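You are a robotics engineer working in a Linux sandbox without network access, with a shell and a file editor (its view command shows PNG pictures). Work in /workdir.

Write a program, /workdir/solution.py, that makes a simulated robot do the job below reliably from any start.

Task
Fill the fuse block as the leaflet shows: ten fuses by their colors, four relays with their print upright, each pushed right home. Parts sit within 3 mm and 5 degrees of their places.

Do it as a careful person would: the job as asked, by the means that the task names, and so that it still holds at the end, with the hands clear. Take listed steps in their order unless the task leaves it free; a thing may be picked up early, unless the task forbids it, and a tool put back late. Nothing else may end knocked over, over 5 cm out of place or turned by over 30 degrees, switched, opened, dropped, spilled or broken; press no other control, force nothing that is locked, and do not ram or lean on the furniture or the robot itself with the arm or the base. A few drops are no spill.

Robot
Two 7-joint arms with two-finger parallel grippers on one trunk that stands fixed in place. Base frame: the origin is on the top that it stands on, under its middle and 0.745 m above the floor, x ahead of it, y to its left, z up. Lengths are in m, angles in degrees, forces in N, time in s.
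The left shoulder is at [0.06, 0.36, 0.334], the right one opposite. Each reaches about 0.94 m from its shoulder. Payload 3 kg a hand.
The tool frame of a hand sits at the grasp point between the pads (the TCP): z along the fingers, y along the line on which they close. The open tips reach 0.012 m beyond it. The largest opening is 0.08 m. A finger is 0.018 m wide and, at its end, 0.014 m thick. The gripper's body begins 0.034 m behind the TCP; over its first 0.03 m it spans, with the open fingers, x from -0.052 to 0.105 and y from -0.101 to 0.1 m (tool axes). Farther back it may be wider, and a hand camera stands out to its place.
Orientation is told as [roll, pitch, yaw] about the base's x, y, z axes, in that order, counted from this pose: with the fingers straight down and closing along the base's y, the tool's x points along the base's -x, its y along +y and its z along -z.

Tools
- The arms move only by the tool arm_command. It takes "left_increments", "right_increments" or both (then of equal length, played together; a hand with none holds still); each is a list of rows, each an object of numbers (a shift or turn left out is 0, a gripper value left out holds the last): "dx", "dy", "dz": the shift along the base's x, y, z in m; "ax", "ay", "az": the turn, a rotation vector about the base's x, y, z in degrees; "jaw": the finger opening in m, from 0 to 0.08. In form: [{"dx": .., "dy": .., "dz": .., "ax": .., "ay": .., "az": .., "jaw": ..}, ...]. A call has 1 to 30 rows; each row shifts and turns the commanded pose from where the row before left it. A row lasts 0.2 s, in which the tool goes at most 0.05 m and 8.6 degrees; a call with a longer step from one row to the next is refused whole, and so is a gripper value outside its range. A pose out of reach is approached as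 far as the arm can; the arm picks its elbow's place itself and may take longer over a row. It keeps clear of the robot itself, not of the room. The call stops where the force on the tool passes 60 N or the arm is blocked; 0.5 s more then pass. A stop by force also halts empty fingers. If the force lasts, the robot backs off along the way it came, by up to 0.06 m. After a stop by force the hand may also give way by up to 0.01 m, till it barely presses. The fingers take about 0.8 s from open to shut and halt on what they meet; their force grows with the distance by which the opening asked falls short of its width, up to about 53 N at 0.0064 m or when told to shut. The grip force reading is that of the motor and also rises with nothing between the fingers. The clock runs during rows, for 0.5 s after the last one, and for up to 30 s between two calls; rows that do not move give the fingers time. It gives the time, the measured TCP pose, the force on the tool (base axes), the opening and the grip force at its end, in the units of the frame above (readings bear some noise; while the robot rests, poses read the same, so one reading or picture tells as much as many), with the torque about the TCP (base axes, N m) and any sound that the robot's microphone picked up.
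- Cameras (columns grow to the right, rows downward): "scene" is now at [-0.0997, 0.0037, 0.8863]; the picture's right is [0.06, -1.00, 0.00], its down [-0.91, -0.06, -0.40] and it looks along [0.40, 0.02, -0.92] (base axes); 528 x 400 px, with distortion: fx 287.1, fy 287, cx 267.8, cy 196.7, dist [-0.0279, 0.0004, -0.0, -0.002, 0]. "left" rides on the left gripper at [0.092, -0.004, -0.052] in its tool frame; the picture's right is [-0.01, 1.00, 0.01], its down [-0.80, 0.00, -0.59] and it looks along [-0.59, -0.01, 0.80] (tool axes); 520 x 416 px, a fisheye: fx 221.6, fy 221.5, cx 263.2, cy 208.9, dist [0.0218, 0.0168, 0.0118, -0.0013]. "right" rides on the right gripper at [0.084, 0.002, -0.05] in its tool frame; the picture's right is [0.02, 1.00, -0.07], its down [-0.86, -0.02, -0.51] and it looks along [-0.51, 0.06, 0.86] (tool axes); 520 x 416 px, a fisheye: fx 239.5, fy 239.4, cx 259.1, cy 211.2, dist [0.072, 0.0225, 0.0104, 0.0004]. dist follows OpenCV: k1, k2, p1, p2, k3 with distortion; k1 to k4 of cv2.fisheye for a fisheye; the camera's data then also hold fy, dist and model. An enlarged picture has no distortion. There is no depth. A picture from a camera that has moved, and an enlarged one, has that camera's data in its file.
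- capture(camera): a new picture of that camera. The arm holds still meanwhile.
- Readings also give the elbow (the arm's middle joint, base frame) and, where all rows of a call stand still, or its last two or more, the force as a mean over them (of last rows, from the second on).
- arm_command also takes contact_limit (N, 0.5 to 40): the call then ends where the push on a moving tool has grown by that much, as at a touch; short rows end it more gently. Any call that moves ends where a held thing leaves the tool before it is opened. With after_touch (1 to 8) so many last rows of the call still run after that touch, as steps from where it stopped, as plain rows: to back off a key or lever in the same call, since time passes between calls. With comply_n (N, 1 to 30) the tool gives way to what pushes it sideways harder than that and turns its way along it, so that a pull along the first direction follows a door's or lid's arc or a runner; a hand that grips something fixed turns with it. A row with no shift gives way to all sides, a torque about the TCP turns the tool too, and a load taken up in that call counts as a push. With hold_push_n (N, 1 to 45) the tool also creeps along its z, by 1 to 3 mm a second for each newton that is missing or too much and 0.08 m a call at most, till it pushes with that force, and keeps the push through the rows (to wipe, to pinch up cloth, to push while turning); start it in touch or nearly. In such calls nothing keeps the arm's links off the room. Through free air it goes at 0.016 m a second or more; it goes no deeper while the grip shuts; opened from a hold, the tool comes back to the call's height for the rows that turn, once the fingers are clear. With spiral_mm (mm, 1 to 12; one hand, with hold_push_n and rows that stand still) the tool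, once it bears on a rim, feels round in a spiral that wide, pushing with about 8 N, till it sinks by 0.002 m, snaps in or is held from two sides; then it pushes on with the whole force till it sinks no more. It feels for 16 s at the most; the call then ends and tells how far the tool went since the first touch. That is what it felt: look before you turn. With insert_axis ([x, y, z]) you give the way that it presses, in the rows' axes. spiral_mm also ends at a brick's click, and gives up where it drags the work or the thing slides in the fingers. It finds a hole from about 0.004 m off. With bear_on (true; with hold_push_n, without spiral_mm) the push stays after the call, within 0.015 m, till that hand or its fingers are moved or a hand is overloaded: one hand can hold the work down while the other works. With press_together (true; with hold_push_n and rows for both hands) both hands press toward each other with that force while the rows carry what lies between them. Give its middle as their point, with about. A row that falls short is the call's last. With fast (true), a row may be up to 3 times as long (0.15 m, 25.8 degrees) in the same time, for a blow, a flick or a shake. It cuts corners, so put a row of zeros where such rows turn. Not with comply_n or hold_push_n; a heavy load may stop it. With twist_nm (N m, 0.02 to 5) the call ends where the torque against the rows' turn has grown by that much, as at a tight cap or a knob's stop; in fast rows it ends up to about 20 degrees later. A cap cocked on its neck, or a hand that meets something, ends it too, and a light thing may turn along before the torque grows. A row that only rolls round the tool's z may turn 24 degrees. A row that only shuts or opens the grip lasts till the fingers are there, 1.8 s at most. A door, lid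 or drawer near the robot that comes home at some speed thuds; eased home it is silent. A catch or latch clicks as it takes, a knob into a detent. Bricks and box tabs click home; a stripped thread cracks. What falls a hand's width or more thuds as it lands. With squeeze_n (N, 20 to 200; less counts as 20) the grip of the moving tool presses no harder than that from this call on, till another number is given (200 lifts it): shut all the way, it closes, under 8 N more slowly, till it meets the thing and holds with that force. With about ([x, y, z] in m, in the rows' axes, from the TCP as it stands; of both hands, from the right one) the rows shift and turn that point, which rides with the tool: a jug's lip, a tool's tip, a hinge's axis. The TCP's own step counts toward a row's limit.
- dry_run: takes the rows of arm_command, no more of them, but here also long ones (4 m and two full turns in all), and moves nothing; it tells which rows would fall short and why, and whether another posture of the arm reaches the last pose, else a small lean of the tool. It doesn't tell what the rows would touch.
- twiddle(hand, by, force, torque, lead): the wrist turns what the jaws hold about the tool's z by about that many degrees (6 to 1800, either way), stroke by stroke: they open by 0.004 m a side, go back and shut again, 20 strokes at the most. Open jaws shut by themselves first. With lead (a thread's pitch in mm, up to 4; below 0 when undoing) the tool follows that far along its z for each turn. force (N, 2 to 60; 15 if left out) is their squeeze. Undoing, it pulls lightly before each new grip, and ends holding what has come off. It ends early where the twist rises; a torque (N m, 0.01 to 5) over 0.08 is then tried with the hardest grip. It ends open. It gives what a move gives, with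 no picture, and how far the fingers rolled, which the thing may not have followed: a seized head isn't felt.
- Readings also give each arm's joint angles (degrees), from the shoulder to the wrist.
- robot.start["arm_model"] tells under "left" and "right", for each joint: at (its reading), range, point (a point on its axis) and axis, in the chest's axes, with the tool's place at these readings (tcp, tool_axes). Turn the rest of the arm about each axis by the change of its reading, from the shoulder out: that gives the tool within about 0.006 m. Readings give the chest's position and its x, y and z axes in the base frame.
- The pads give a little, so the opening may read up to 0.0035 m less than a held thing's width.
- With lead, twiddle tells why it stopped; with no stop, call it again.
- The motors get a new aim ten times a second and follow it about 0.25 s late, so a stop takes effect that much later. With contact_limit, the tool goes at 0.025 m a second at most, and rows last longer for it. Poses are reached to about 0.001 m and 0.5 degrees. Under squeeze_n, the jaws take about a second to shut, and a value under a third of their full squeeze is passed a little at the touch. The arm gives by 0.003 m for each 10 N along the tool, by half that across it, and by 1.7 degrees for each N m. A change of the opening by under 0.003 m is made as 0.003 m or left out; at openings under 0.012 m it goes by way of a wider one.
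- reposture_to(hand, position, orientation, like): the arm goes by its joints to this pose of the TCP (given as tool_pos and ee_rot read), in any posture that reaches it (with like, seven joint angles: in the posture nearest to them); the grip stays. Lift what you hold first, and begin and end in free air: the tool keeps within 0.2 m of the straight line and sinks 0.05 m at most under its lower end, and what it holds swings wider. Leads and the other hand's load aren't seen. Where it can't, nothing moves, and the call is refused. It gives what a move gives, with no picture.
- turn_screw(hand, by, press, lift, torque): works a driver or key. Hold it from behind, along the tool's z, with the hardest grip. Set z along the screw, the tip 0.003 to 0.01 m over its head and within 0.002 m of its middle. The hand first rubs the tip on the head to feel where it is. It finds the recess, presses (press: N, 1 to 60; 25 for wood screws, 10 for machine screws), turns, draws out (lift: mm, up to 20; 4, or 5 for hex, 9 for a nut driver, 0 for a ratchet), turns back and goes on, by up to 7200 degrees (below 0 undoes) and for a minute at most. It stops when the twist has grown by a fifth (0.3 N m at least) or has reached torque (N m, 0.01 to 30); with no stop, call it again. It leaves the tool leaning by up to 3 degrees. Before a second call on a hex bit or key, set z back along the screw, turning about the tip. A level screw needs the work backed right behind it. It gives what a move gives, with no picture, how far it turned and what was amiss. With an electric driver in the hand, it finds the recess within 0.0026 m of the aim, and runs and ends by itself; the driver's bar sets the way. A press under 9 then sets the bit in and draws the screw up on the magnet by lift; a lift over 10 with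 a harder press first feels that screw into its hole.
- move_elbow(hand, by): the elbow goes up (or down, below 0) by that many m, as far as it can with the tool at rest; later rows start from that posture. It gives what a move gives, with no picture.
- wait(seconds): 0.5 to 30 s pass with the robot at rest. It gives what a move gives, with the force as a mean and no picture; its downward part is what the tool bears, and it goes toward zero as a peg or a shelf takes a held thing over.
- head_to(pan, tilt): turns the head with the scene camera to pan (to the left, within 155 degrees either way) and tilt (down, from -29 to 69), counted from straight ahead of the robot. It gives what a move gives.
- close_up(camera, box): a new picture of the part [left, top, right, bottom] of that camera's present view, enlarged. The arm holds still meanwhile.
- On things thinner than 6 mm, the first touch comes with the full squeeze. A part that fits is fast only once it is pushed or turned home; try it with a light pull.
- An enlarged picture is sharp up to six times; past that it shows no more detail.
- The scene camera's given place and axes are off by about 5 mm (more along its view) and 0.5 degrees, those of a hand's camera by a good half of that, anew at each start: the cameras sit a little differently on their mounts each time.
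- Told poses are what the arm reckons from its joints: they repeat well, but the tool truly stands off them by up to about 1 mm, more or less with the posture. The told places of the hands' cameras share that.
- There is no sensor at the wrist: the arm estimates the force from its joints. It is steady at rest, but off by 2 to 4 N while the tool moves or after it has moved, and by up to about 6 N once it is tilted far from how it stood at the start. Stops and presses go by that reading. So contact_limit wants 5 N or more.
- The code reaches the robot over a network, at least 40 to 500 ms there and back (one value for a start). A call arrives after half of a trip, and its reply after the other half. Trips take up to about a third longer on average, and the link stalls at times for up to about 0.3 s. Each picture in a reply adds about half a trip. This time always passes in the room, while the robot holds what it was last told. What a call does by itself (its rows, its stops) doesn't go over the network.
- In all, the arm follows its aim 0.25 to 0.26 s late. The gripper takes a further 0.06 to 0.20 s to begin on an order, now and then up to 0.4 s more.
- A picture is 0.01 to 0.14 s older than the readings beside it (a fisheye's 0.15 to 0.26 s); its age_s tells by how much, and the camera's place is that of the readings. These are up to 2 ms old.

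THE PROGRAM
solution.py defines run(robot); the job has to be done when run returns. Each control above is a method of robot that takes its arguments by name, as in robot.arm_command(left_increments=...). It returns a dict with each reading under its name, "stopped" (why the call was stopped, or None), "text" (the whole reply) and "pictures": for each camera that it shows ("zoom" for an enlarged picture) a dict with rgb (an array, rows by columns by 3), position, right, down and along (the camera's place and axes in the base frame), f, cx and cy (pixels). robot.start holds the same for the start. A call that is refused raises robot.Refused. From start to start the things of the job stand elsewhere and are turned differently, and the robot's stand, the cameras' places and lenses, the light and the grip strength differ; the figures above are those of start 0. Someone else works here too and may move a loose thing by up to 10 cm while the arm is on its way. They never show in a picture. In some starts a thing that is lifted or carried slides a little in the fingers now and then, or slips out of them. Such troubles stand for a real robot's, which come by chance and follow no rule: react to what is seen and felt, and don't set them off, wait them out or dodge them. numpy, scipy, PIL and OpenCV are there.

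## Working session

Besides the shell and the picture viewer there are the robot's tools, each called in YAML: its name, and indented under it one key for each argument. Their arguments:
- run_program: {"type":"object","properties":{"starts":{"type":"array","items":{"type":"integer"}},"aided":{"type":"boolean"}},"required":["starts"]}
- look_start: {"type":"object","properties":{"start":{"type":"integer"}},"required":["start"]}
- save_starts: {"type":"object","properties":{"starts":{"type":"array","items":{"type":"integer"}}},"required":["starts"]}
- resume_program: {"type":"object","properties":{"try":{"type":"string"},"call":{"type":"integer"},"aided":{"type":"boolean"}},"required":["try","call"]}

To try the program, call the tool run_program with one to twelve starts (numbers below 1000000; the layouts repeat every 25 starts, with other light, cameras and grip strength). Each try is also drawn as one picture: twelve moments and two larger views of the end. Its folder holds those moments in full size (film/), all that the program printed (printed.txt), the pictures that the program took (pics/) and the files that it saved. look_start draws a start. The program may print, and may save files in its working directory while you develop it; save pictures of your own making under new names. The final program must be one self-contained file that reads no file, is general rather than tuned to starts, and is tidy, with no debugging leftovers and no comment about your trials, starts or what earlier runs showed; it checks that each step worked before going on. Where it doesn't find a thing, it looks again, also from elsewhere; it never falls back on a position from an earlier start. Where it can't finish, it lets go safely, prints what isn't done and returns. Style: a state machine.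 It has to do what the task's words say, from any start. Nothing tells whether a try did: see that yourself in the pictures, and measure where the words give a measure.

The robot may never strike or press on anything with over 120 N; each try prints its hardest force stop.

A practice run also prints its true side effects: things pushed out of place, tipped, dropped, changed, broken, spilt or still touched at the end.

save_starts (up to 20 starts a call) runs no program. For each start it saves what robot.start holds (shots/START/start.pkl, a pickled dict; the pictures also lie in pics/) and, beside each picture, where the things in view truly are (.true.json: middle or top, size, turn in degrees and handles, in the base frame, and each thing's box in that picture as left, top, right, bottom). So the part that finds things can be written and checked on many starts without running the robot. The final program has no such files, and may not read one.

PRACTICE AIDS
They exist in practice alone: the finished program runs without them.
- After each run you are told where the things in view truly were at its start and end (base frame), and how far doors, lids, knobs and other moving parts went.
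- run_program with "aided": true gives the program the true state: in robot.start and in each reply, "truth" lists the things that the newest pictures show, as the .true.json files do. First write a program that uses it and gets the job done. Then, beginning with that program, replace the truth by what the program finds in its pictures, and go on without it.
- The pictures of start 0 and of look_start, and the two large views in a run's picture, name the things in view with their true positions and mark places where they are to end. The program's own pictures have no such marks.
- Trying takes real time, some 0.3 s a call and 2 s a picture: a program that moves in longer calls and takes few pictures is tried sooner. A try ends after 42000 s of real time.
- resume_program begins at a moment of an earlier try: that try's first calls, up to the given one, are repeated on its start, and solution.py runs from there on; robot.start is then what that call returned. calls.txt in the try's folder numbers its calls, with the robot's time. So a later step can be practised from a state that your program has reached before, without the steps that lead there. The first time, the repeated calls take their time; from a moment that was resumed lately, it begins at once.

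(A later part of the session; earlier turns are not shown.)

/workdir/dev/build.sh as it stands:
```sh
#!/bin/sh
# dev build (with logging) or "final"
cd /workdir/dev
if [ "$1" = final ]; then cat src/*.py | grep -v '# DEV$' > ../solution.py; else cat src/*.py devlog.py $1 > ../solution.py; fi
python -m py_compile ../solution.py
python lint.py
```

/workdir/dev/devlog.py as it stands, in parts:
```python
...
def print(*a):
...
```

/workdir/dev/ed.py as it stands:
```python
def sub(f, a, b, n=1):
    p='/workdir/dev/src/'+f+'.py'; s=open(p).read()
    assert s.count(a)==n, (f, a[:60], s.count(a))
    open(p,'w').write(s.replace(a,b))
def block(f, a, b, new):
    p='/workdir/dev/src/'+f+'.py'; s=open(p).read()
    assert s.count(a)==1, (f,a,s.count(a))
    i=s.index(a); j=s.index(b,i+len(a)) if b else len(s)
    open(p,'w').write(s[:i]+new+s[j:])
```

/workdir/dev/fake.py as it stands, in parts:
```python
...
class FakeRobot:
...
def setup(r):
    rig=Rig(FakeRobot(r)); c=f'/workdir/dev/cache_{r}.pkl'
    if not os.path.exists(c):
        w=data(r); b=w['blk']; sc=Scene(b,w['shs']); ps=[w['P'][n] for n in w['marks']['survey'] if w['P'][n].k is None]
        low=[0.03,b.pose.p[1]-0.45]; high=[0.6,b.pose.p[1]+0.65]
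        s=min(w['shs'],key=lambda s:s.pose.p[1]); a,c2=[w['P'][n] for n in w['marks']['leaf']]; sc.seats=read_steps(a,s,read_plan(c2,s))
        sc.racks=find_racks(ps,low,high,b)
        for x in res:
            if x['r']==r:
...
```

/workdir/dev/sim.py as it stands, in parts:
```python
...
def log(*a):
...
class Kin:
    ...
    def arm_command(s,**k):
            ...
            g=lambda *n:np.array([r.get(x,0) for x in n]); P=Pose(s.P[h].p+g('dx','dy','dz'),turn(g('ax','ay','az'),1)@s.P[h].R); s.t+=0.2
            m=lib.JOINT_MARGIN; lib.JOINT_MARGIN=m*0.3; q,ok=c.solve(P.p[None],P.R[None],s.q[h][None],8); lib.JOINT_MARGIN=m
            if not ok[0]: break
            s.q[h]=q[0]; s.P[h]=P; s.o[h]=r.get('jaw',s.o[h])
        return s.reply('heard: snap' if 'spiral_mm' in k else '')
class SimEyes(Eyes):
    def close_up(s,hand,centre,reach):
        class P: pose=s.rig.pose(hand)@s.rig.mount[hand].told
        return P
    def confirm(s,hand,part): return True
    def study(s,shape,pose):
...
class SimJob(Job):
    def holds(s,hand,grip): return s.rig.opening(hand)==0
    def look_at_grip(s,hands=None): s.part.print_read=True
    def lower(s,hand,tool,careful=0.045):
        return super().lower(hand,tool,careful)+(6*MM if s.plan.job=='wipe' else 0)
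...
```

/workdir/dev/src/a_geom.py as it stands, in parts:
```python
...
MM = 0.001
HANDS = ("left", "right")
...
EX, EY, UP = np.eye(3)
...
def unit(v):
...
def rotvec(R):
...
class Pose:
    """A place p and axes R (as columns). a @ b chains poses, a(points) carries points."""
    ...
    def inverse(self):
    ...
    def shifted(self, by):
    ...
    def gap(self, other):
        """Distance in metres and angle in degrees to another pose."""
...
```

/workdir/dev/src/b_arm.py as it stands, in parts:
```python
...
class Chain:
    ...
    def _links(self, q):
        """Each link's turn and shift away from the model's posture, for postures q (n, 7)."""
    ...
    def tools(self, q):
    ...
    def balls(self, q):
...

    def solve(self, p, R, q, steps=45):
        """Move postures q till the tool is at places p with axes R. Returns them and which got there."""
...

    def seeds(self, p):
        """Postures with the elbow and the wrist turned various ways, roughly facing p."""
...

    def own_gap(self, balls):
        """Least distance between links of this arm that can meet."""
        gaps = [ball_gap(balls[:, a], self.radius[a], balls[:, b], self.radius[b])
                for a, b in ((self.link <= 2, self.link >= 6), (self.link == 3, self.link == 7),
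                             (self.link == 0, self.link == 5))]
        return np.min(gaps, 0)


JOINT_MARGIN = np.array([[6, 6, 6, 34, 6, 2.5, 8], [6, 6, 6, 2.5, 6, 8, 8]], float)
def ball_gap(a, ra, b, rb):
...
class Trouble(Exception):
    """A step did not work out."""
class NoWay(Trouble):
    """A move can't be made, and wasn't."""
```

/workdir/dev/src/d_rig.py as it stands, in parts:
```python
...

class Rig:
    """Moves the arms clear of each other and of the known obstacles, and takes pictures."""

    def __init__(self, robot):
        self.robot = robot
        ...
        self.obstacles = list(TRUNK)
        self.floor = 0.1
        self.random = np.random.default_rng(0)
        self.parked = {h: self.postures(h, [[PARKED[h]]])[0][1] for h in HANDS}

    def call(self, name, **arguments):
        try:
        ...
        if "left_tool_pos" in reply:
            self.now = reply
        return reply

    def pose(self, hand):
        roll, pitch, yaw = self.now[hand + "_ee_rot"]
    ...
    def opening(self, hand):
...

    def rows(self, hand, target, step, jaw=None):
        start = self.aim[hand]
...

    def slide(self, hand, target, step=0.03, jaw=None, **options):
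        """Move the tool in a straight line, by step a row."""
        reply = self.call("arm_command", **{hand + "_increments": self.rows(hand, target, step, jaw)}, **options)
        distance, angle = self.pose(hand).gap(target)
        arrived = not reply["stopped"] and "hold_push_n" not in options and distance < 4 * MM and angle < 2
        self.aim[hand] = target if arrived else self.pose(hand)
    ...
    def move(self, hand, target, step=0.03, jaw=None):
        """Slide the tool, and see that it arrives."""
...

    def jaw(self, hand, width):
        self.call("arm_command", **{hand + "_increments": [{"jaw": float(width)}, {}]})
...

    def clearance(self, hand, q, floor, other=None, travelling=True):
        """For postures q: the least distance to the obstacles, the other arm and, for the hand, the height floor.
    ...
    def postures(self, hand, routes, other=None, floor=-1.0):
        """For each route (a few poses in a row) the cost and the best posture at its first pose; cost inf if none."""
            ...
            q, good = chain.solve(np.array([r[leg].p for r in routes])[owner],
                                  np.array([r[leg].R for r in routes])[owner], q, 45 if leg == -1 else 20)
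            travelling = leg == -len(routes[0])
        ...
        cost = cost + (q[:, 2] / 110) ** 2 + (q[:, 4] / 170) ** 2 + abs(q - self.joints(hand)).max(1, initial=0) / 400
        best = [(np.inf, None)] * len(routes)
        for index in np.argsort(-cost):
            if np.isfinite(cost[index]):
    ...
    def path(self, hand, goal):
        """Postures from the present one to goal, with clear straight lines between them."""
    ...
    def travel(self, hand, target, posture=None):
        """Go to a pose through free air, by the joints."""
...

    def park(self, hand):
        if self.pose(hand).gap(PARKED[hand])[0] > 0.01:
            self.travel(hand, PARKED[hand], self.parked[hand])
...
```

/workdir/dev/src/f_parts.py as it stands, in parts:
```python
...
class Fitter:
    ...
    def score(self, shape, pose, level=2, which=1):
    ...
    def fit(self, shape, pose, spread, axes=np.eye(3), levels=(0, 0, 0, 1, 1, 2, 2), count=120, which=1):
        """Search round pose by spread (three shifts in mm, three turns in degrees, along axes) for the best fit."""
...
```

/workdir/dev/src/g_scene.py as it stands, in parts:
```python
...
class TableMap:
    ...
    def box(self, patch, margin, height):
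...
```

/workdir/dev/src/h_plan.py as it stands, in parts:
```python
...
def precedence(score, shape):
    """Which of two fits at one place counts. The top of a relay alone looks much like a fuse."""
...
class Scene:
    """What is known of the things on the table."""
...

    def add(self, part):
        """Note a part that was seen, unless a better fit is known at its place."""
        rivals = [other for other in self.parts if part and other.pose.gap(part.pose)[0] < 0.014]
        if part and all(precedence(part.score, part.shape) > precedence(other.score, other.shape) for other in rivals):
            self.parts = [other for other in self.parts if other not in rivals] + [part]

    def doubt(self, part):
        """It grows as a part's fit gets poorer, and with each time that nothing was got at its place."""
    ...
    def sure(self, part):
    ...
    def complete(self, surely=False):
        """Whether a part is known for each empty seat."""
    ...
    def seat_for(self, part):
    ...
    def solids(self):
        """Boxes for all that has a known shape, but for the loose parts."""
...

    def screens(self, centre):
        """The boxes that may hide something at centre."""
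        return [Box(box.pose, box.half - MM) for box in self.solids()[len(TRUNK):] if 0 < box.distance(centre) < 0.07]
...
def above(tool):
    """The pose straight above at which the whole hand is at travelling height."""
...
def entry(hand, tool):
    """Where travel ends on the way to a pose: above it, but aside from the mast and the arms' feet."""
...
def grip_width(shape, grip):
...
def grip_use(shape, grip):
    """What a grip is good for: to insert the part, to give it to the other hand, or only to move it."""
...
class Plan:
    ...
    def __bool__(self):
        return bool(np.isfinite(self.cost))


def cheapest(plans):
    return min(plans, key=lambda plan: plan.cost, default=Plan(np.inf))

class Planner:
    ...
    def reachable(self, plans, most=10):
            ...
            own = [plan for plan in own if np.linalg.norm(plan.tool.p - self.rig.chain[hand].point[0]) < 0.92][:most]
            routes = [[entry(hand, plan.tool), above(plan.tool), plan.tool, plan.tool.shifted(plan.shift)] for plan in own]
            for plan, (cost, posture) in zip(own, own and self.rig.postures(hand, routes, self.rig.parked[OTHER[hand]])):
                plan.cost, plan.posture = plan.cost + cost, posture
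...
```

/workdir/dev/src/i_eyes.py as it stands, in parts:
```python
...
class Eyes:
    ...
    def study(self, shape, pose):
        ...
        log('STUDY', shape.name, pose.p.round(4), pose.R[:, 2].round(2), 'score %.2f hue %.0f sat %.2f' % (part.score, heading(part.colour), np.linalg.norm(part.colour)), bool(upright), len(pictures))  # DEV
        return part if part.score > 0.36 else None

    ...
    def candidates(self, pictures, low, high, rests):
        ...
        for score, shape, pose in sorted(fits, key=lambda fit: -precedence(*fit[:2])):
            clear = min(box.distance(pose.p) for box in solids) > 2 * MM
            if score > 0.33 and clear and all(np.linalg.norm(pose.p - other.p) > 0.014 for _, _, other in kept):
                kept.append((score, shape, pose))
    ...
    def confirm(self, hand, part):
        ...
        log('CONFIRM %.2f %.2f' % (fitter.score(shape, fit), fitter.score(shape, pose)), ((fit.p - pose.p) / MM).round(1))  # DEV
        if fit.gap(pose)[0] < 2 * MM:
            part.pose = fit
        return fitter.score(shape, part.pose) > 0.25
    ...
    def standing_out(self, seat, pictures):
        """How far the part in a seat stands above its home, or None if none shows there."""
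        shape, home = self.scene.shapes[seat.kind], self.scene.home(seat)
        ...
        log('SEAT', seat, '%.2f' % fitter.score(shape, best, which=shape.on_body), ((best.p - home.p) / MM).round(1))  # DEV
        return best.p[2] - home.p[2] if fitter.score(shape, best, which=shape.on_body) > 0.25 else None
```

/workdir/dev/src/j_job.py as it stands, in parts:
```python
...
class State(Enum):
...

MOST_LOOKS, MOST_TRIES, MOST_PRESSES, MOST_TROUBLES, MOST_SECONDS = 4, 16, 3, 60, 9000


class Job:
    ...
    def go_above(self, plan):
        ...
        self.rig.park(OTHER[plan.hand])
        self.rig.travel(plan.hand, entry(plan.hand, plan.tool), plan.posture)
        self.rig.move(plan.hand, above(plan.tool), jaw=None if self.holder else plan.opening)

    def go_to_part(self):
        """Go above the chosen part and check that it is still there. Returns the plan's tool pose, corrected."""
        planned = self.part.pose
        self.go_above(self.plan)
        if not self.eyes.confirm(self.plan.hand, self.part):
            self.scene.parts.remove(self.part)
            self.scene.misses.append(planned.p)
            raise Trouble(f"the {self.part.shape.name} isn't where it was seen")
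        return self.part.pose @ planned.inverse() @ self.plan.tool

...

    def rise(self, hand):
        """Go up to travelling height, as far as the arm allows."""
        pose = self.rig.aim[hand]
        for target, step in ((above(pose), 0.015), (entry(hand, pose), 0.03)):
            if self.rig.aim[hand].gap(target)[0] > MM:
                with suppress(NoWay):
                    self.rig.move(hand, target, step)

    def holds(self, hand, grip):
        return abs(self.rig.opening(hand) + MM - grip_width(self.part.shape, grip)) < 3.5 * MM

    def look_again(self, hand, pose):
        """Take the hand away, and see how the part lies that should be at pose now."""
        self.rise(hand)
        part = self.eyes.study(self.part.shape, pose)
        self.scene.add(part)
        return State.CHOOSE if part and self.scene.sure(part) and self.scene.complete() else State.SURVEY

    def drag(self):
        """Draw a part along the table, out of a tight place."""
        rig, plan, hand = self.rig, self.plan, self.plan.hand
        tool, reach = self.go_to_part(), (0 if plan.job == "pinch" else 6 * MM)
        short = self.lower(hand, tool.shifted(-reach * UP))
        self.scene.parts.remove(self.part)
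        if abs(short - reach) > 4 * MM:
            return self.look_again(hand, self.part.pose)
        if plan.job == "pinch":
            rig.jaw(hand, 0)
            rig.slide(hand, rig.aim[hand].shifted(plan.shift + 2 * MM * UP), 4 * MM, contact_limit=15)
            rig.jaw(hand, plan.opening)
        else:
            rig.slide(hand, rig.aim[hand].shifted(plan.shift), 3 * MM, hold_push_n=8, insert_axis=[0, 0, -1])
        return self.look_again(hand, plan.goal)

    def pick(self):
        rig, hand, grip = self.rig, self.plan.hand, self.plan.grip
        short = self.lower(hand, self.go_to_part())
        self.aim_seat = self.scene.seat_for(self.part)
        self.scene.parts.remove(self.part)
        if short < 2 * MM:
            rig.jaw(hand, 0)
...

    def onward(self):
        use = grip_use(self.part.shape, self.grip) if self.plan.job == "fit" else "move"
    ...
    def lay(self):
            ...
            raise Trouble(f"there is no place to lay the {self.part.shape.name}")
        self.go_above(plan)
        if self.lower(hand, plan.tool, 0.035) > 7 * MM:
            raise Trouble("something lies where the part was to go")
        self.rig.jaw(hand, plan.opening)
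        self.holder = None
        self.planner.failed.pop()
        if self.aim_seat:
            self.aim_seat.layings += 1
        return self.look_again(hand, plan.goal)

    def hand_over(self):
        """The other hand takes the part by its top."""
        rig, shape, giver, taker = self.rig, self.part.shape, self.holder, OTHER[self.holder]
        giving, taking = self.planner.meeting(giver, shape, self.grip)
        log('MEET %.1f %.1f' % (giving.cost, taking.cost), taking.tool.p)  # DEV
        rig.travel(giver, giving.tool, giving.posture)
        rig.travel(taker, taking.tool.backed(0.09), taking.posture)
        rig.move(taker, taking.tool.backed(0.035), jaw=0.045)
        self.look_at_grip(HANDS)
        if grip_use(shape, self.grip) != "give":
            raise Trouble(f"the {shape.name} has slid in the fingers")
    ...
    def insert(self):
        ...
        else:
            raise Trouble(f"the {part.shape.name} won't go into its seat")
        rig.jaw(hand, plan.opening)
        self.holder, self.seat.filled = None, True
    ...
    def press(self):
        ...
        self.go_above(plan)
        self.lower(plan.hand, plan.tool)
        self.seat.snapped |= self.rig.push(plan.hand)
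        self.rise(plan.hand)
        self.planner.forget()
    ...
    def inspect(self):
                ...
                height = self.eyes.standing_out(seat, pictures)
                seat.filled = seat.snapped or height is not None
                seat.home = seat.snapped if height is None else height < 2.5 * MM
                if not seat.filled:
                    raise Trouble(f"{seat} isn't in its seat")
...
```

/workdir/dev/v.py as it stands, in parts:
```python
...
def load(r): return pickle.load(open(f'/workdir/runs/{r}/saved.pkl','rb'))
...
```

```bash
cd /workdir/dev; cp -r src src_030; cat x_stuck.py | head -30; cat > /tmp/e1.py <<'EOF'
import sys; sys.path.insert(0,'/workdir/dev')
from ed import *
# ---- b_arm: plain following
block('b_arm','    def solve(self, p, R, q, steps=45):','    def seeds(', '''    def solve(self, p, R, q, straight=False):
        """Move postures q till the tool is at places p with axes R. Returns them and which got there.

        On the way the joints are eased off their limits, unless it is to be like the robot's own straight moves."""
        steps, stride, easing = (20, 5, 0.0) if straight else (45, 20, 0.2)
        q = np.array(q, float)
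        low, high = self.low + JOINT_MARGIN[0], self.high - JOINT_MARGIN[1]
        for step in range(steps + 1):
            turns, shifts = self._links(q)
            tip = turns[:, 7] @ self.tool.p + shifts[:, 7]
            twist = Rotation.from_matrix(R @ (turns[:, 7] @ self.tool.R).transpose(0, 2, 1)).as_rotvec()
            miss = np.hstack([p - tip, 0.25 * twist])
            there = np.linalg.norm(miss, axis=1) < 0.5 * MM
            if step == steps or (straight and there.all()):
                return q, there
            axis = np.einsum("njab,jb->nja", turns[:, :7], self.axis)
            point = np.einsum("njab,jb->nja", turns[:, :7], self.point) + shifts[:, :7]
            J = np.concatenate([np.cross(axis, tip[:, None] - point), 0.25 * axis], -1)
            ease = np.clip(low + 20 - q, 0, None) - np.clip(q - high + 20, 0, None)
            ease = np.radians(ease) * easing * (step < steps - 6)
            free = J * np.clip(np.minimum(q - low, high - q) / (2 if straight else 8), 0.02, 1)[..., None]
            rest = miss - np.einsum("nja,nj->na", J, ease)
            pull = np.linalg.solve(J.transpose(0, 2, 1) @ free + 2e-5 * np.eye(6), rest[..., None])
            dq = np.degrees((free @ pull)[..., 0] + ease)
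            q = np.clip(q + dq * np.minimum(1, stride / (abs(dq).max(1, keepdims=True) + 1e-9)), low, high)

''')
sub('d_rig',"q, 45 if leg == -1 else 20)","q, straight=leg < -1)")
EOF
python /tmp/e1.py; cat > t36.py <<'EOF'
from fake import *
rig=Rig(FakeRobot('025_start101')); D=pickle.load(open('moves.pkl','rb'))
for h in HANDS:
    it=[d for d in D if d[2]==h]; T=np.array([d[4][1] for d in it]); S=np.array([d[3][1] for d in it]); c=rig.chain[h]
    p,R=c.tools(T); q2,ok=c.solve(p,R,S,True); e=abs(q2-T).max(1); print(h,len(it),ok.mean(),np.percentile(e,[50,75,90,97,100]).round(1))
    for i in np.argsort(-e)[:6]: print(it[i][:2],S[i].astype(int),T[i].astype(int),q2[i].astype(int),ok[i])
print(c.low,c.high)
q=np.array([[0,4,j3,j4,0,30,0] for j3 in (0,30,60,90,120) for j4 in (160,164,167,170,173)],float); b=c.balls(q)
print(ball_gap(b[:,c.link==2],c.radius[c.link==2],b[:,c.link==5],c.radius[c.link==5]).reshape(5,5)); print(c.own_gap(b).reshape(5,5))
EOF
python t36.py
```

```text
def run(robot):
    job = Job(robot); job.find_leaflets(); rig = job.rig; h = 'right'; rig.park('left')
    def P(p, e): return Pose(p, hand_axes(*e[::-1]))
    def st(tag): _print(tag, rig.now[h + '_tool_pos'], rig.joints(h).astype(int), _extra(rig.now)[-130:].replace('right hand', '').replace('out of reach, approached as far as the arm can', ''))
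    def dry(*poses):
        rows, keep = [], rig.aim[h]
        for p in poses: rows += rig.rows(h, p, 0.02); rig.aim[h] = p
        rig.aim[h] = keep; _print('DRY', rig.call('dry_run', right_increments=rows)['text'][:170])
    rig.floor = 0.06
    rig.travel(h, P([0.2654, -0.2006, 0.1241], [0, 0, 85.5]), np.array([-69, -17, 96, 153, -142, -29, 87.]))
    a, b = P([0.2183, -0.2366, 0.124], [0, 0, 85.5]), P([0.2183, -0.2366, 0.06], [0, 0, 85.5])
    dry(a, b, a); rig.slide(h, a); rig.slide(h, b, 0.02); st('112'); rig.slide(h, a); rig.slide(h, P([0.2654, -0.2006, 0.1241], [0, 0, 85.5]))
    for way in ('elbow', 'out', 'repos'):
        try:
            rig.travel(h, P([0.3544, -0.3644, 0.1176], [10.3, -5.2, 104.4]), np.array([-112, 43, 95, 163, -56, 54, -67.]))
            rig.slide(h, P([0.3473, -0.3785, 0.1194], [6.0, -2.8, 100.7])); a = P([0.3448, -0.3927, 0.1242], [0, 0, 96.6]); rig.slide(h, a)
            b = P([0.3428, -0.394, 0.06], [0.6, -1.5, 97.9]); dry(b, a)
            rig.slide(h, a.shifted(-0.03 * UP)); rig.slide(h, b, 0.004, contact_limit=9); rig.slide(h, b.shifted([-0.002, 0, -0.004]), 0.004); st('down')
            rig.slide(h, a, 0.015); rig.slide(h, a, 0.015); st('up')
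            if way == 'elbow': rig.call('move_elbow', hand=h, by=0.05)
            if way == 'out': rig.slide(h, rig.aim[h].shifted([0.02, 0, 0.03]), 0.01)
            if way == 'repos': rig.reposture(h, a.shifted(0.05 * EX), rig.joints(h))
            st(way); rig.aim[h] = rig.pose(h); rig.slide(h, a.shifted(0.05 * EX), 0.015); st('end')
        except Trouble as e: _print(way, e)
left 368 1.0 [ 0.4  0.7  1.2  4.7 61.1]
('025_start122', 1043) [ 53  54  22  69 -20  60 -13] [ 30  84  82  71 -82  84   9] [ 56  51  23  75 -21  57  -8] True
('025_start122', 1179) [ 61  47   8  78  -8  54 -18] [ 35  60  52  79 -49  64   4] [ 64  45   9  82  -8  52 -14] True
('023_start102', 760) [ 54  60  23  63 -18  46 -15] [ 36  71  58  69 -60  55   4] [ 55  55  23  72 -19  42 -10] True
('023_start102', 482) [53 40 14 90 -1 59 43] [ 30  56  54  88 -37  65  70] [58 40 15 90 -1 57 50] True
('025_start103', 330) [  34   47   32   89    5   55 -106] [ 29  57  54  94 -20  48 -80] [ 44  45  34  95   5  46 -95] True
('023_start102', 462) [ 42  30  22 113  22  35 -97] [ 45  35  32 110   8  29 -76] [ 54  32  22 110  19  30 -83] True
right 360 0.9722222222222222 [ 0.5  1.2  3.9 13.9 72.8]
('025_start103', 555) [-78  27  42 165 -34  43  28] [-74 -28  64 170  28  71 -19] [-147   28  116  171  -21   68   22] True
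('025_start101', 604) [ -78   -4    8  164 -142  -20 -107] [-118   17   42  164 -135    0 -125] [ -74    7   -3  171  -78  -11 -183] False
('025_start122', 516) [  64  -16 -120  160  127  -18  -45] [  69  -26 -126  170   72  -21   10] [ 106  -19 -158  158  125   -6  -39] False
('023_start102', 643) [-162   -8  127  172    0   -2 -124] [-104   -8   73  173   19    4 -138] [ -90   -5   49  171  -15    4 -114] False
('025_start101', 250) [ 25  22  16 157 -84   6 -54] [  14  -21   58  170   42   27 -148] [   0   -3   65  171   15    9 -130] False
('025_start101', 1156) [-132   14  111  172  -43   18  -76] [-82   3  68 173 -21   6 -90] [-89   7  69 171 -42   9 -75] False
[-164.  -99. -164.    6. -164.  -33. -209.] [164.  99. 164. 174. 164. 179. 119.]
[[0.1522 0.1331 0.1185 0.1039 0.0887]
 [0.122  0.1027 0.088  0.0733 0.057 ]
 [0.1029 0.0836 0.0691 0.0541 0.0382]
 [0.1032 0.0847 0.0708 0.0571 0.0424]
 [0.1225 0.1052 0.0922 0.0794 0.0669]]
[[0.1641 0.13   0.1042 0.0782 0.0522]
 [0.1434 0.1217 0.1054 0.0801 0.054 ]
 [0.1159 0.094  0.0777 0.0615 0.0456]
 [0.105  0.0829 0.0665 0.0502 0.0342]
 [0.1159 0.094  0.0776 0.0615 0.0455]]
```

```bash
cd /workdir/dev; cat > /tmp/e2.py <<'EOF'
import sys; sys.path.insert(0,'/workdir/dev')
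from ed import *
sub('b_arm','''                for a, b in ((self.link <= 2, self.link >= 6), (self.link == 3, self.link == 7),
                             (self.link == 0, self.link == 5))]''','''                for a, b in ((self.link <= 2, self.link >= 5), (self.link == 3, self.link == 7))]''')
# ---- rig
sub('d_rig','''        self.floor = 0.1
''','''        self.floor = 0.1
        self.snaps = 0
        self.dead_ends = {h: [] for h in HANDS}
''')
sub('d_rig','''            self.now = reply
        return reply
''','''            self.now = reply
        self.snaps += any(line.startswith("heard") and ("snap" in line or "click" in line) for line in reply["text"].splitlines())
        return reply
''')
block('d_rig','    def rows(self, hand, target, step, jaw=None):','        distance, angle = self.pose(hand).gap(target)\n        arrived','''    def slide(self, hand, target, step=0.03, jaw=None, **options):
        """Move the tool in a straight line, by step a row."""
        reply = self.call("arm_command", **{hand + "_increments": rows(self.aim[hand], target, step, jaw)}, **options)
''')
sub('d_rig','''

class Rig:
''','''

def rows(start, target, step, jaw=None):
    distance, angle = start.gap(target)
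    count = int(np.clip(np.ceil(max(distance / step, angle / 7)), 1, 30))
    change = np.r_[target.p - start.p, rotvec(target.R @ start.R.T)] / count
    row = dict(zip(("dx", "dy", "dz", "ax", "ay", "az"), change.tolist()))
    if jaw is not None:
        row["jaw"] = float(jaw)
    return [row] * count


class Rig:
''')
block('d_rig','    def jaw(self, hand, width):','    def clearance(','''    def jaw(self, hand, width, squeeze=200):
        self.call("arm_command", **{hand + "_increments": [{"jaw": float(width)}, {}]}, squeeze_n=squeeze)

    def push(self, hand):
        """Press down till a part snaps home or the push is firm, and ease off.

        The arm flexes sideways under the push, which would jam the part, so each step gives way to that load."""
        rest, load, snaps = np.array(self.now[hand + "_ft_force"]), np.zeros(3), self.snaps
        for _ in range(22):
            step = np.r_[0.2 * load[:2], -2] * MM
            reply = self.call("arm_command", **{hand + "_increments": rows(Pose(), Pose(step), 1) + [{}, {}]})
            self.aim[hand] = self.pose(hand) if reply["stopped"] else self.aim[hand].shifted(step)
            load = reply[hand + "_ft_force"] - rest
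            if reply["stopped"] or self.snaps > snaps or load[2] > 50:
                break
        self.slide(hand, self.pose(hand), 5 * MM)

''')
sub('d_rig','''        best = [(np.inf, None)] * len(routes)
''','''        cost = cost + sum(5.0 * (abs(q - posture).max(1) < 20) for posture in self.dead_ends[hand])
        best = [(np.inf, None)] * len(routes)
''')
sub('d_rig','''    def park(self, hand):
''','''    def approach(self, hand, route, posture):
        """Travel to the start of a route, in a posture from which the robot itself expects to get along it and back."""
        poses = route + route[-2::-1]
        there_and_back = [row for a, b in zip(poses, poses[1:]) for row in rows(a, b, 0.05)]
        for _ in range(3):
            self.travel(hand, route[0], posture)
            if "fall short" not in self.call("dry_run", **{hand + "_increments": there_and_back})["text"]:
                return
            self.dead_ends[hand].append(posture)
            posture = self.postures(hand, [route])[0][1]
            if posture is None:
                break
        raise NoWay(f"the {hand} arm would fall short")

    def park(self, hand):
''')
# ---- plan
block('h_plan','    def add(self, part):','    def doubt(','''    def add(self, part):
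        """Note a part that was seen, unless a better fit is known at its place."""
        rivals = [other for other in self.parts if part and other.pose.gap(part.pose)[0] < 0.014]
        if part and all(precedence(part.score, part.shape) > precedence(other.score, other.shape) for other in rivals):
            self.parts = [other for other in self.parts if other not in rivals] + [part]

''')
sub('h_plan','''    def screens(self, centre):
''','''    def free(self, point):
        """Whether a loose part could have its middle there."""
        return min(box.distance(point) for box in self.solids()) > 2 * MM

    def screens(self, centre):
''')
sub('i_eyes','return part if part.score > 0.36 else None','return part if part.score > 0.36 and self.scene.free(pose.p) else None')
sub('i_eyes','''            clear = min(box.distance(pose.p) for box in solids) > 2 * MM
            if score > 0.33 and clear and''','''            if score > 0.33 and scene.free(pose.p) and''')
sub('h_plan','''        return bool(np.isfinite(self.cost))
''','''        return bool(np.isfinite(self.cost))

    def route(self):
        return [entry(self.hand, self.tool), above(self.tool), self.tool, self.tool.shifted(self.shift)]
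''')
sub('h_plan','''            routes = [[entry(hand, plan.tool), above(plan.tool), plan.tool, plan.tool.shifted(plan.shift)] for plan in own]
''','''            routes = [plan.route() for plan in own]
''')
sub('i_eyes','''        if fit.gap(pose)[0] < 2 * MM:
            part.pose = fit''','''        if fit.gap(pose)[0] < (5 if fitter.score(shape, fit) > 0.45 else 2) * MM:
            part.pose = fit''')
# ---- job
sub('j_job','''        self.rig.travel(plan.hand, entry(plan.hand, plan.tool), plan.posture)
''','''        self.rig.approach(plan.hand, plan.route(), plan.posture)
''')
block('j_job','    def go_to_part(self):','    def lower(','''    def go_to_part(self):
        """Go above the chosen part and look at it. Returns the plan's tool pose, corrected, or None if the part isn't there."""
        planned = self.part.pose
        self.go_above(self.plan)
        if self.eyes.confirm(self.plan.hand, self.part):
            return self.part.pose @ planned.inverse() @ self.plan.tool
        return None

''')
block('j_job','    def rise(self, hand):','    def onward(self):','''    def rise(self, hand):
        """Go up to travelling height, as far as the arm allows. An arm that is too near itself for that unfolds a little."""
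        rig = self.rig
        for _ in range(3):
            target = above(rig.aim[hand])
            if rig.aim[hand].gap(target)[0] < MM or rig.slide(hand, target, 0.015):
                break
            outward = unit((rig.aim[hand].p - rig.chain[hand].point[0]) * [1, 1, 0])
            rig.slide(hand, rig.aim[hand].shifted(0.012 * (outward + UP)), 6 * MM)
        if rig.aim[hand].gap(entry(hand, rig.aim[hand]))[0] > MM:
            rig.slide(hand, entry(hand, rig.aim[hand]))

    def holds(self, hand, grip):
        return abs(self.rig.opening(hand) + MM - grip_width(self.part.shape, grip)) < 3.5 * MM

    def let_go(self, hand, opening):
        """Open the fingers, lift them and feel that they are empty. A part that came along is taken down again."""
        rig, low = self.rig, self.rig.aim[hand]
        for wider in (0, 0.01, 0.02):
            rig.jaw(hand, min(opening + wider, 0.08))
            self.holder = None
            rig.move(hand, low.shifted(0.05 * UP), 0.015)
            rig.jaw(hand, 0, GENTLY)
            if rig.opening(hand) < 3 * MM:
                return
            self.lower(hand, low)
        raise Trouble(f"the {self.part.shape.name} clings to the fingers")

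    def look_again(self, hand, pose):
        """Take the hand away, and see how the part lies that should be at pose now."""
        self.rise(hand)
        part = self.eyes.study(self.part.shape, pose)
        self.scene.add(part)
        return State.CHOOSE if part and self.scene.sure(part) and self.scene.complete() else State.SURVEY

    def missed(self):
        """The chosen part wasn't as it had been seen."""
        self.scene.parts.remove(self.part)
        self.scene.misses.append(self.part.pose.p)
        return self.look_again(self.plan.hand, self.part.pose)

    def drag(self):
        """Draw a part along the table, out of a tight place."""
        rig, plan, hand = self.rig, self.plan, self.plan.hand
        tool, reach = self.go_to_part(), (0 if plan.job == "pinch" else 6 * MM)
        if not tool or abs(self.lower(hand, tool.shifted(-reach * UP)) - reach) > 4 * MM:
            return self.missed()
        self.scene.parts.remove(self.part)
        if plan.job == "pinch":
            rig.jaw(hand, 0, GENTLY)
            rig.slide(hand, rig.aim[hand].shifted(plan.shift + 2 * MM * UP), 4 * MM, contact_limit=15)
            self.let_go(hand, plan.opening)
        else:
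            rig.slide(hand, rig.aim[hand].shifted(plan.shift), 3 * MM, hold_push_n=8, insert_axis=[0, 0, -1])
        return self.look_again(hand, plan.goal)

    def pick(self):
        rig, hand, grip = self.rig, self.plan.hand, self.plan.grip
        tool = self.go_to_part()
        if not tool or self.lower(hand, tool) > 2 * MM:
            return self.missed()
        rig.jaw(hand, 0)
        if not self.holds(hand, grip):
            rig.jaw(hand, self.plan.opening)
            return self.missed()
        self.aim_seat = self.scene.seat_for(self.part)
        self.scene.parts.remove(self.part)
        self.holder, self.grip, self.fumbles = hand, grip, 0
        self.rise(hand)
        self.look_at_grip()
        return self.onward()

''')
sub('j_job','''        self.rig.jaw(hand, plan.opening)
        self.holder = None
        self.planner.failed.pop()''','''        self.let_go(hand, plan.opening)
        self.planner.failed.pop()''')
block('j_job','''        self.go_above(plan)
        pins = part.shape.pin_length''','''        else:
            raise Trouble(f"the {part.shape.name} won't go''','''        self.go_above(plan)
        pins, snaps = part.shape.pin_length, rig.snaps
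        for spiral in (4, 3, 6):
            rig.move(hand, (plan.goal @ self.grip).shifted((pins + 0.03) * UP), 0.015)
            self.look_at_grip()
            if grip_use(part.shape, self.grip) != "insert":
                raise Trouble(f"the {part.shape.name} has slid in the fingers")
            tool = plan.goal @ self.grip
            if self.lower(hand, tool.shifted((pins + 2 * MM) * UP)) > 2 * MM:
                raise Trouble(f"something is in the way over {self.seat}")
            rig.slide(hand, tool, 2 * MM, contact_limit=6)
            rig.slide(hand, rig.aim[hand], hold_push_n=14, spiral_mm=spiral, insert_axis=[0, 0, -1])
            log('ENTERED %.1f' % ((pins - rig.pose(hand).p[2] + tool.p[2]) / MM))  # DEV
            if rig.snaps == snaps and rig.pose(hand).p[2] - tool.p[2] < pins - 2.2 * MM:
                rig.push(hand)
            self.seat.snapped = rig.snaps > snaps
            log('INSERTED', self.seat.snapped, ((rig.pose(hand).p - tool.p) @ tool.R / MM).round(1))  # DEV
            if self.seat.snapped or rig.pose(hand).p[2] - tool.p[2] < pins / 2:
                break
''')
sub('j_job','''        self.lower(plan.hand, plan.tool)
        self.seat.snapped |= self.rig.push(plan.hand)
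''','''        snaps = self.rig.snaps
        self.lower(plan.hand, plan.tool)
        self.rig.push(plan.hand)
        self.seat.snapped |= self.rig.snaps > snaps
''')
sub('j_job','''                seat.filled = seat.snapped or height is not None
                seat.home = seat.snapped if height is None else height < 2.5 * MM
''','''                seat.filled = height < scene.shapes[seat.kind].pin_length - 1.5 * MM
                seat.home = height < 2.5 * MM
''')
sub('i_eyes','''or None if none shows there."""''','''or infinity if none shows there."""''')
sub('i_eyes','''which=shape.on_body) > 0.25 else None''','''which=shape.on_body) > 0.25 else np.inf''')
sub('j_job','''MOST_SECONDS = 4, 16, 3, 60, 9000
''','''MOST_SECONDS = 4, 16, 3, 60, 9000
GENTLY = 20  # squeeze in N for a part that the fingers may meet askew
''')
EOF
python /tmp/e2.py && python - <<'EOF'
import re
s=open('/workdir/dev/sim.py').read()
s=s.replace("q,ok=c.solve(P.p[None],P.R[None],s.q[h][None],8)","q,ok=c.solve(P.p[None],P.R[None],s.q[h][None],True)")
s=s.replace("class SimEyes","""    def dry_run(s,**k):
        keep=dict(s.q),dict(s.P),s.t; h='left' if 'left_increments' in k else 'right'; s.arm_command(**k); ok=s.P[h].gap(keep[1][h])[0]<1e-4 and not s.short; s.q,s.P,s.t=keep
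        if not ok: s.job.ev.append('dry')
        return dict(text='ok' if ok else 'would fall short')
class SimEyes""")
s=s.replace("            if not ok[0]: break\n","            s.short=not ok[0]\n            if not ok[0]: break\n")
s=s.replace("    def holds(s,hand,grip): return s.rig.opening(hand)==0\n","    def holds(s,hand,grip): return s.rig.opening(hand)==0\n")
open('/workdir/dev/sim.py','w').write(s)
EOF
./build.sh | grep -v "undefined top"; (timeout 3000 python sim.py 0 > /tmp/s0.txt 2>&1 &) ; (timeout 3000 python sim.py 1 > /tmp/s1.txt 2>&1 &); sleep 570; cat /tmp/s0.txt /tmp/s1.txt
```

```text
shadow find_tops rows
0 12/12 cpu90 sim1125 carry 6m x0.14..0.46 y-0.25..0.29 z0.20 PSSSSPSSSSWSSSSh. h. LSSSSh. . h. LSSSSh. . h. LSSSSh. . LSSSSh. h. 
2 14/14 cpu94 sim1250 carry 9m x0.13..0.52 y-0.29..0.40 z0.23 WWLh. . Lh. Lh. Lh. PLh. Lh. Lh. h. . h. . . . 
5 14/14 cpu23 sim1047 carry 6m x0.17..0.50 y-0.23..0.37 z0.24 Lh. . h. Lh. . . h. h. Lh. Lh. h. . h. h. 
7 14/14 cpu20 sim989 carry 6m x0.19..0.45 y-0.28..0.36 z0.20 h. h. h. L. Lh. h. Lh. h. . Lh. . . . . 
9 14/14 cpu88 sim1154 carry 7m x0.14..0.51 y-0.23..0.34 z0.20 PPLh. h. Lh. h. . Lh. . h. . Lh. . h. Lh. h. 
11 14/14 cpu42 sim1132 carry 7m x0.18..0.54 y-0.29..0.31 z0.19 WLh. h. Lh. Lh. . . . h. Lh. Lh. h. . h. Lh. 
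12 14/14 cpu99 sim1065 carry 7m x0.18..0.45 y-0.29..0.32 z0.33 PPh. h. Lh. h. Lh. Ph. . h. h. h. h. . . . 
14 14/14 cpu102 sim1098 carry 6m x0.14..0.48 y-0.25..0.34 z0.20 Ph. h. h. h. . PLh. . Lh. . h. h. h. . Lh. 
1 14/14 cpu53 sim1069 carry 9m x0.19..0.52 y-0.29..0.37 z0.20 Lh. Lh. Lh. Lh. . h. Ph. . . h. h. Lh. . . 
3 14/14 cpu55 sim1198 carry 8m x0.15..0.46 y-0.27..0.29 z0.22 LLPLh. h. h. h. h. h. Lh. h. h. Lh. . . Lh. . 
6 14/14 cpu58 sim1222 carry 6m x0.12..0.40 y-0.23..0.30 z0.19 LLh. h. Lh. . Lh. Lh. . Lh. Wh. . h. . h. . 
8 14/14 cpu22 sim974 carry 6m x0.17..0.51 y-0.24..0.38 z0.23 h. h. Lh. . . Lh. h. h. h. Lh. h. . . . 
10 14/14 cpu135 sim1188 carry 7m x0.19..0.53 y-0.28..0.30 z0.21 PPh. h. . Lh. . . Lh. . h. Lh. Ph. Lh. Lh. h. 
29 14/14 cpu30 sim1187 carry 7m x0.15..0.46 y-0.26..0.37 z0.28 Lh. h. h. . Lh. h. Lh. h. . Lh. Lh. Lh. . . 
13 14/14 cpu23 sim1040 carry 7m x0.14..0.51 y-0.25..0.34 z0.25 Lh. h. h. Lh. . Lh. h. . h. h. h. . Lh. . 
15 14/14 cpu20 sim1190 carry 8m x0.17..0.53 y-0.29..0.30 z0.20 h. h. h. Lh. . . Lh. h. Lh. . Lh. Lh. Lh. Lh. 
17 14/14 cpu24 sim1008 carry 7m x0.19..0.50 y-0.29..0.29 z0.26 h. . h. h. Lh. . h. h. Lh. h. . . Lh. h. 
19 14/14 cpu56 sim1101 carry 7m x0.15..0.49 y-0.32..0.36 z0.21 PLLh. h. Lh. h. . Lh. . h. h. . Lh. . h. . 
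21 14/14 cpu24 sim1040 carry 6m x0.18..0.48 y-0.21..0.36 z0.21 . . Lh. h. Lh. Lh. . h. . h. Lh. . . Lh. 
```

```bash
cd /workdir/dev; sleep 200; tail -n 4 /tmp/s0.txt; sed -i 's/^def rows(/def rows_between(/; s/: rows(self.aim/: rows_between(self.aim/; s/: rows(Pose()/: rows_between(Pose()/; s/for row in rows(a, b/for row in rows_between(a, b/' src/d_rig.py; grep -n "rows" src/d_rig.py; ./build.sh | grep -v "undefined top"
```

```text
14 14/14 cpu102 sim1098 carry 6m x0.14..0.48 y-0.25..0.34 z0.20 Ph. h. h. h. . PLh. . Lh. . h. h. h. . Lh. 
16 14/14 cpu66 sim1130 carry 7m x0.14..0.50 y-0.32..0.32 z0.20 PLh. h. Lh. h. h. . Ph. h. Lh. h. . . Lh. . 
18 14/14 cpu31 sim985 carry 6m x0.16..0.50 y-0.34..0.31 z0.19 LLh. h. . Lh. . . . h. . Lh. Lh. . h. . 
20 14/14 cpu72 sim1211 carry 8m x0.15..0.48 y-0.34..0.35 z0.23 LWLh. Lh. h. Ph. . . Lh. h. . h. Lh. h. h. Lh. 
8:def rows_between(start, target, step, jaw=None):
70:        reply = self.call("arm_command", **{hand + "_increments": rows_between(self.aim[hand], target, step, jaw)}, **options)
95:            reply = self.call("arm_command", **{hand + "_increments": rows_between(Pose(), Pose(step), 1) + [{}, {}]})
211:        there_and_back = [row for a, b in zip(poses, poses[1:]) for row in rows_between(a, b, 0.05)]
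```

```bash
sleep 45; tail -n 2 /tmp/s0.txt; pgrep -f sim.py
```

```text
20 14/14 cpu72 sim1211 carry 8m x0.15..0.48 y-0.34..0.35 z0.23 LWLh. Lh. h. Ph. . . Lh. h. . h. Lh. h. h. Lh. 
22 14/14 cpu152 sim1475 carry 11m x0.15..0.57 y-0.29..0.37 z0.32 PWLLh. Lh. Lh. dryLh. Lh. h. Lh. . . Ph. Lh. h. Lh. h. 
```

run_program:
  starts: [101,103,104,105]
  aided: true

```text
start 101: the program ran to its end; ended at 2159 s after 1503 calls; force stops 1, the hardest at 68 N; side effects: none; picture: runs/031_start101/film.png
truly, at the start (base frame, m): maxi fuse middle [0.222, -0.238, -0.006], turned -30.0 degrees; maxi fuse middle [0.289, -0.11, -0.006], turned 177.0 degrees; maxi fuse middle [0.364, -0.291, 0.012], turned 173.0 degrees; maxi fuse middle [0.367, -0.267, 0.012], turned -7.0 degrees; maxi fuse middle [0.302, -0.283, 0.012], turned 173.0 degrees; maxi fuse middle [0.501, -0.221, -0.006], turned -169.0 degrees; maxi fuse middle [0.509, -0.123, -0.006], turned -142.0 degrees; maxi fuse middle [0.444, -0.18, -0.006], turned 124.0 degrees; maxi fuse middle [0.308, -0.236, 0.012], turned 172.0 degrees; maxi fuse middle [0.305, -0.26, 0.012], turned -2.0 degrees; cube relay middle [0.225, -0.524, 0.004], turned 3.0 degrees; cube relay middle [0.22, -0.688, 0.004], turned -168.0 degrees; cube relay middle [0.305, -0.626, 0.004], turned -127.0 degrees; cube relay middle [0.398, -0.752, 0.004], turned -23.0 degrees; leaflet middle [0.616, 0.189, 0.122], turned -84.0 degrees; fuse holder middle [0.339, -0.24, -0.001], turned -97.0 degrees
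truly, at the end (base frame, m): maxi fuse middle [0.352, -0.454, 0.033], turned 6.0 degrees; maxi fuse middle [0.344, -0.392, 0.033], turned -174.0 degrees; maxi fuse middle [0.361, -0.537, 0.033], turned 6.0 degrees; maxi fuse middle [0.349, -0.433, 0.034], turned -174.0 degrees; maxi fuse middle [0.356, -0.495, 0.033], turned -174.0 degrees; maxi fuse middle [0.342, -0.371, 0.033], turned -174.0 degrees; maxi fuse middle [0.359, -0.516, 0.033], turned 6.0 degrees; maxi fuse middle [0.354, -0.475, 0.034], turned 6.0 degrees; maxi fuse middle [0.347, -0.412, 0.034], turned -174.0 degrees; maxi fuse middle [0.363, -0.558, 0.033], turned 6.0 degrees; cube relay middle [0.411, -0.485, 0.035], turned 7.0 degrees; cube relay middle [0.416, -0.537, 0.035], turned 7.0 degrees; cube relay middle [0.399, -0.379, 0.035], turned 7.0 degrees; cube relay middle [0.405, -0.432, 0.035], turned 6.0 degrees; relay holder middle [0.402, -0.674, -0.001], turned -64.0 degrees; leaflet middle [0.615, -0.532, 0.122], turned -99.0 degrees
Done: all fuses and relays are right home.

start 103: the program ran to its end; ended at 1975 s after 1299 calls; force stops 0; side effects: none; picture: runs/031_start103/film.png
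truly, at the start (base frame, m): maxi fuse middle [0.177, 0.133, -0.005], turned 96.0 degrees; maxi fuse middle [0.201, -0.058, -0.005], turned -122.0 degrees; maxi fuse middle [0.195, 0.056, -0.005], turned -8.0 degrees; maxi fuse middle [0.26, 0.008, -0.005], turned 126.0 degrees; maxi fuse middle [0.42, 0.043, -0.005], turned -27.0 degrees; maxi fuse middle [0.34, 0.101, 0.013], turned -1.0 degrees; maxi fuse middle [0.34, 0.077, 0.013], turned 179.0 degrees; maxi fuse middle [0.34, 0.125, 0.013], turned -4.0 degrees; maxi fuse middle [0.36, 0.006, -0.005], turned 178.0 degrees; cube relay middle [0.18, -0.232, 0.005], turned 77.0 degrees; cube relay middle [0.185, -0.319, 0.005], turned -101.0 degrees; cube relay middle [0.432, -0.284, 0.005], turned 111.0 degrees; cube relay middle [0.395, -0.395, 0.005], turned -67.0 degrees; outlet nut middle [0.421, 0.243, -0.003], turned -67.0 degrees; rusty thermostat middle [0.341, 0.256, 0.023], turned -94.0 degrees; outlet nut middle [0.477, 0.396, -0.003], turned -148.0 degrees
truly, at the end (base frame, m): maxi fuse middle [0.295, -0.202, 0.035], turned 179.0 degrees; maxi fuse middle [0.296, -0.117, 0.035], turned 179.0 degrees; maxi fuse middle [0.298, -0.054, 0.034], turned -1.0 degrees; maxi fuse middle [0.297, -0.096, 0.034], turned 179.0 degrees; maxi fuse middle [0.296, -0.159, 0.035], turned 179.0 degrees; maxi fuse middle [0.298, -0.032, 0.035], turned 179.0 degrees; maxi fuse middle [0.296, -0.181, 0.034], turned 179.0 degrees; maxi fuse middle [0.296, -0.138, 0.034], turned 179.0 degrees; maxi fuse middle [0.295, -0.223, 0.035], turned 179.0 degrees; maxi fuse middle [0.297, -0.075, 0.035], turned -1.0 degrees; cube relay middle [0.352, -0.156, 0.037], turned -1.0 degrees; cube relay middle [0.351, -0.209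, 0.037], turned -1.0 degrees; cube relay middle [0.354, -0.048, 0.037], turned -1.0 degrees; cube relay middle [0.353, -0.102, 0.037], turned -1.0 degrees; scrap dish middle [0.318, 0.711, 0.006], turned -96.0 degrees; water outlet middle [0.449, 0.504, 0.015], turned -50.0 degrees
Done: all fuses and relays are right home.

start 104: the program ran to its end; ended at 2695 s after 1576 calls; force stops 2, the hardest at 62 N; side effects: none; picture: runs/031_start104/film.png
truly, at the start (base frame, m): maxi fuse middle [0.166, 0.147, -0.004], turned -129.0 degrees; maxi fuse middle [0.322, 0.113, 0.015], turned -169.0 degrees; maxi fuse middle [0.38, 0.23, -0.004], turned 116.0 degrees; maxi fuse middle [0.4, 0.203, -0.004], turned -78.0 degrees; maxi fuse middle [0.433, 0.153, -0.004], turned -179.0 degrees; maxi fuse middle [0.256, 0.1, 0.015], turned -169.0 degrees; maxi fuse middle [0.327, 0.088, 0.015], turned 6.0 degrees; cube relay middle [0.181, -0.218, 0.006], turned 125.0 degrees; cube relay middle [0.226, -0.341, 0.018], turned -3.0 degrees; cube relay middle [0.347, -0.253, 0.006], turned -130.0 degrees; cube relay middle [0.381, -0.352, 0.006], turned -54.0 degrees; leaflet middle [0.567, 0.557, 0.121], turned -86.0 degrees; outlet nut middle [0.43, 0.355, -0.003], turned -109.0 degrees; outlet nut middle [0.387, 0.294, -0.003], turned -104.0 degrees; leaflet middle [0.514, -0.088, 0.121], turned -85.0 degrees; rusty thermostat middle [0.306, 0.37, 0.025], turned -106.0 degrees
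truly, at the end (base frame, m): maxi fuse middle [0.274, -0.074, 0.038], turned -176.0 degrees; maxi fuse middle [0.279, -0.164, 0.038], turned -176.0 degrees; maxi fuse middle [0.269, -0.006, 0.038], turned -176.0 degrees; maxi fuse middle [0.272, -0.051, 0.038], turned -176.0 degrees; maxi fuse middle [0.277, -0.119, 0.038], turned 4.0 degrees; maxi fuse middle [0.278, -0.141, 0.038], turned -176.0 degrees; maxi fuse middle [0.267, 0.016, 0.038], turned 4.0 degrees; maxi fuse middle [0.275, -0.096, 0.038], turned -176.0 degrees; maxi fuse middle [0.281, -0.186, 0.038], turned -176.0 degrees; maxi fuse middle [0.27, -0.029, 0.038], turned 4.0 degrees; cube relay middle [0.335, -0.11, 0.04], turned 4.0 degrees; cube relay middle [0.339, -0.167, 0.04], turned 4.0 degrees; cube relay middle [0.327, 0.005, 0.04], turned 4.0 degrees; cube relay middle [0.331, -0.052, 0.04], turned 4.0 degrees; water outlet middle [0.37, 0.516, 0.016], turned -133.0 degrees; carrier gasket middle [0.347, 0.678, -0.004], turned -34.0 degrees
Done: all fuses and relays are right home.

start 105: the program ran to its end; ended at 1345 s after 846 calls; force stops 1, the hardest at 60 N; side effects: none; picture: runs/031_start105/film.png
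truly, at the start (base frame, m): maxi fuse middle [0.155, 0.138, 0.02], turned -143.0 degrees; maxi fuse middle [0.324, 0.181, 0.002], turned -107.0 degrees; maxi fuse middle [0.179, 0.097, 0.02], turned -148.0 degrees; maxi fuse middle [0.36, 0.105, 0.002], turned -33.0 degrees; maxi fuse middle [0.168, 0.035, 0.002], turned 22.0 degrees; maxi fuse middle [0.391, 0.317, 0.002], turned -60.0 degrees; maxi fuse middle [0.496, 0.216, 0.002], turned 60.0 degrees; maxi fuse middle [0.232, 0.13, 0.02], turned 37.0 degrees; maxi fuse middle [0.382, 0.221, 0.002], turned -88.0 degrees; maxi fuse middle [0.389, 0.174, 0.002], turned -78.0 degrees; cube relay middle [0.267, -0.252, 0.011], turned -69.0 degrees; cube relay middle [0.192, -0.245, 0.011], turned 126.0 degrees; cube relay middle [0.445, -0.275, 0.011], turned 79.0 degrees; cube relay middle [0.379, -0.284, 0.022], turned -5.0 degrees; leaflet middle [0.597, -0.08, 0.14], turned -89.0 degrees; outlet nut middle [0.438, 0.341, 0.004], turned -120.0 degrees
truly, at the end (base frame, m): maxi fuse middle [0.312, -0.04, 0.042], turned -175.0 degrees; maxi fuse middle [0.319, -0.123, 0.04], turned -175.0 degrees; maxi fuse middle [0.306, 0.022, 0.041], turned -175.0 degrees; maxi fuse middle [0.316, -0.081, 0.04], turned -175.0 degrees; maxi fuse middle [0.31, -0.019, 0.041], turned -175.0 degrees; maxi fuse middle [0.318, -0.102, 0.04], turned -175.0 degrees; maxi fuse middle [0.304, 0.043, 0.04], turned 5.0 degrees; maxi fuse middle [0.314, -0.061, 0.041], turned 5.0 degrees; maxi fuse middle [0.308, 0.001, 0.041], turned -175.0 degrees; maxi fuse middle [0.322, -0.143, 0.041], turned -175.0 degrees; cube relay middle [0.37, -0.072, 0.043], turned 5.0 degrees; cube relay middle [0.375, -0.124, 0.043], turned 5.0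 degrees; cube relay middle [0.36, 0.034, 0.043], turned 5.0 degrees; cube relay middle [0.365, -0.019, 0.043], turned 5.0 degrees; water outlet middle [0.398, 0.625, 0.022], turned -75.0 degrees; leaflet middle [0.589, 0.597, 0.14], turned -85.0 degrees
Done: all fuses and relays are right home.
```

```bash
cd /workdir/runs; ls 031_start105 | grep -v '^[ps][0-9]' ; cat ../dev/tilt.py; du -sh /workdir/runs; df -h /workdir | tail -1
```

```text
calls.txt
film
film.png
log.txt
pics
printed.txt
solution.py
start.pkl
import pickle,glob,sys
for r in sys.argv[1:]:
    fs=sorted(glob.glob(f'/workdir/runs/{r}/p[0-9]*.pkl'))[-6:]; T={}
    for f in fs:
        for t in pickle.load(open(f,'rb'))['truth'] or []:
            if t['name'] in('cube relay','maxi fuse'): T[(t['name'],round(t['centre'][1],2))]=t
    print(r,*['%s%d/%d'%(k[0][5],t['tilt'],1000*t['centre'][2]) for k,t in sorted(T.items())])
14G	/workdir/runs
/dev/vda        252G   16G   67G  19% /
```

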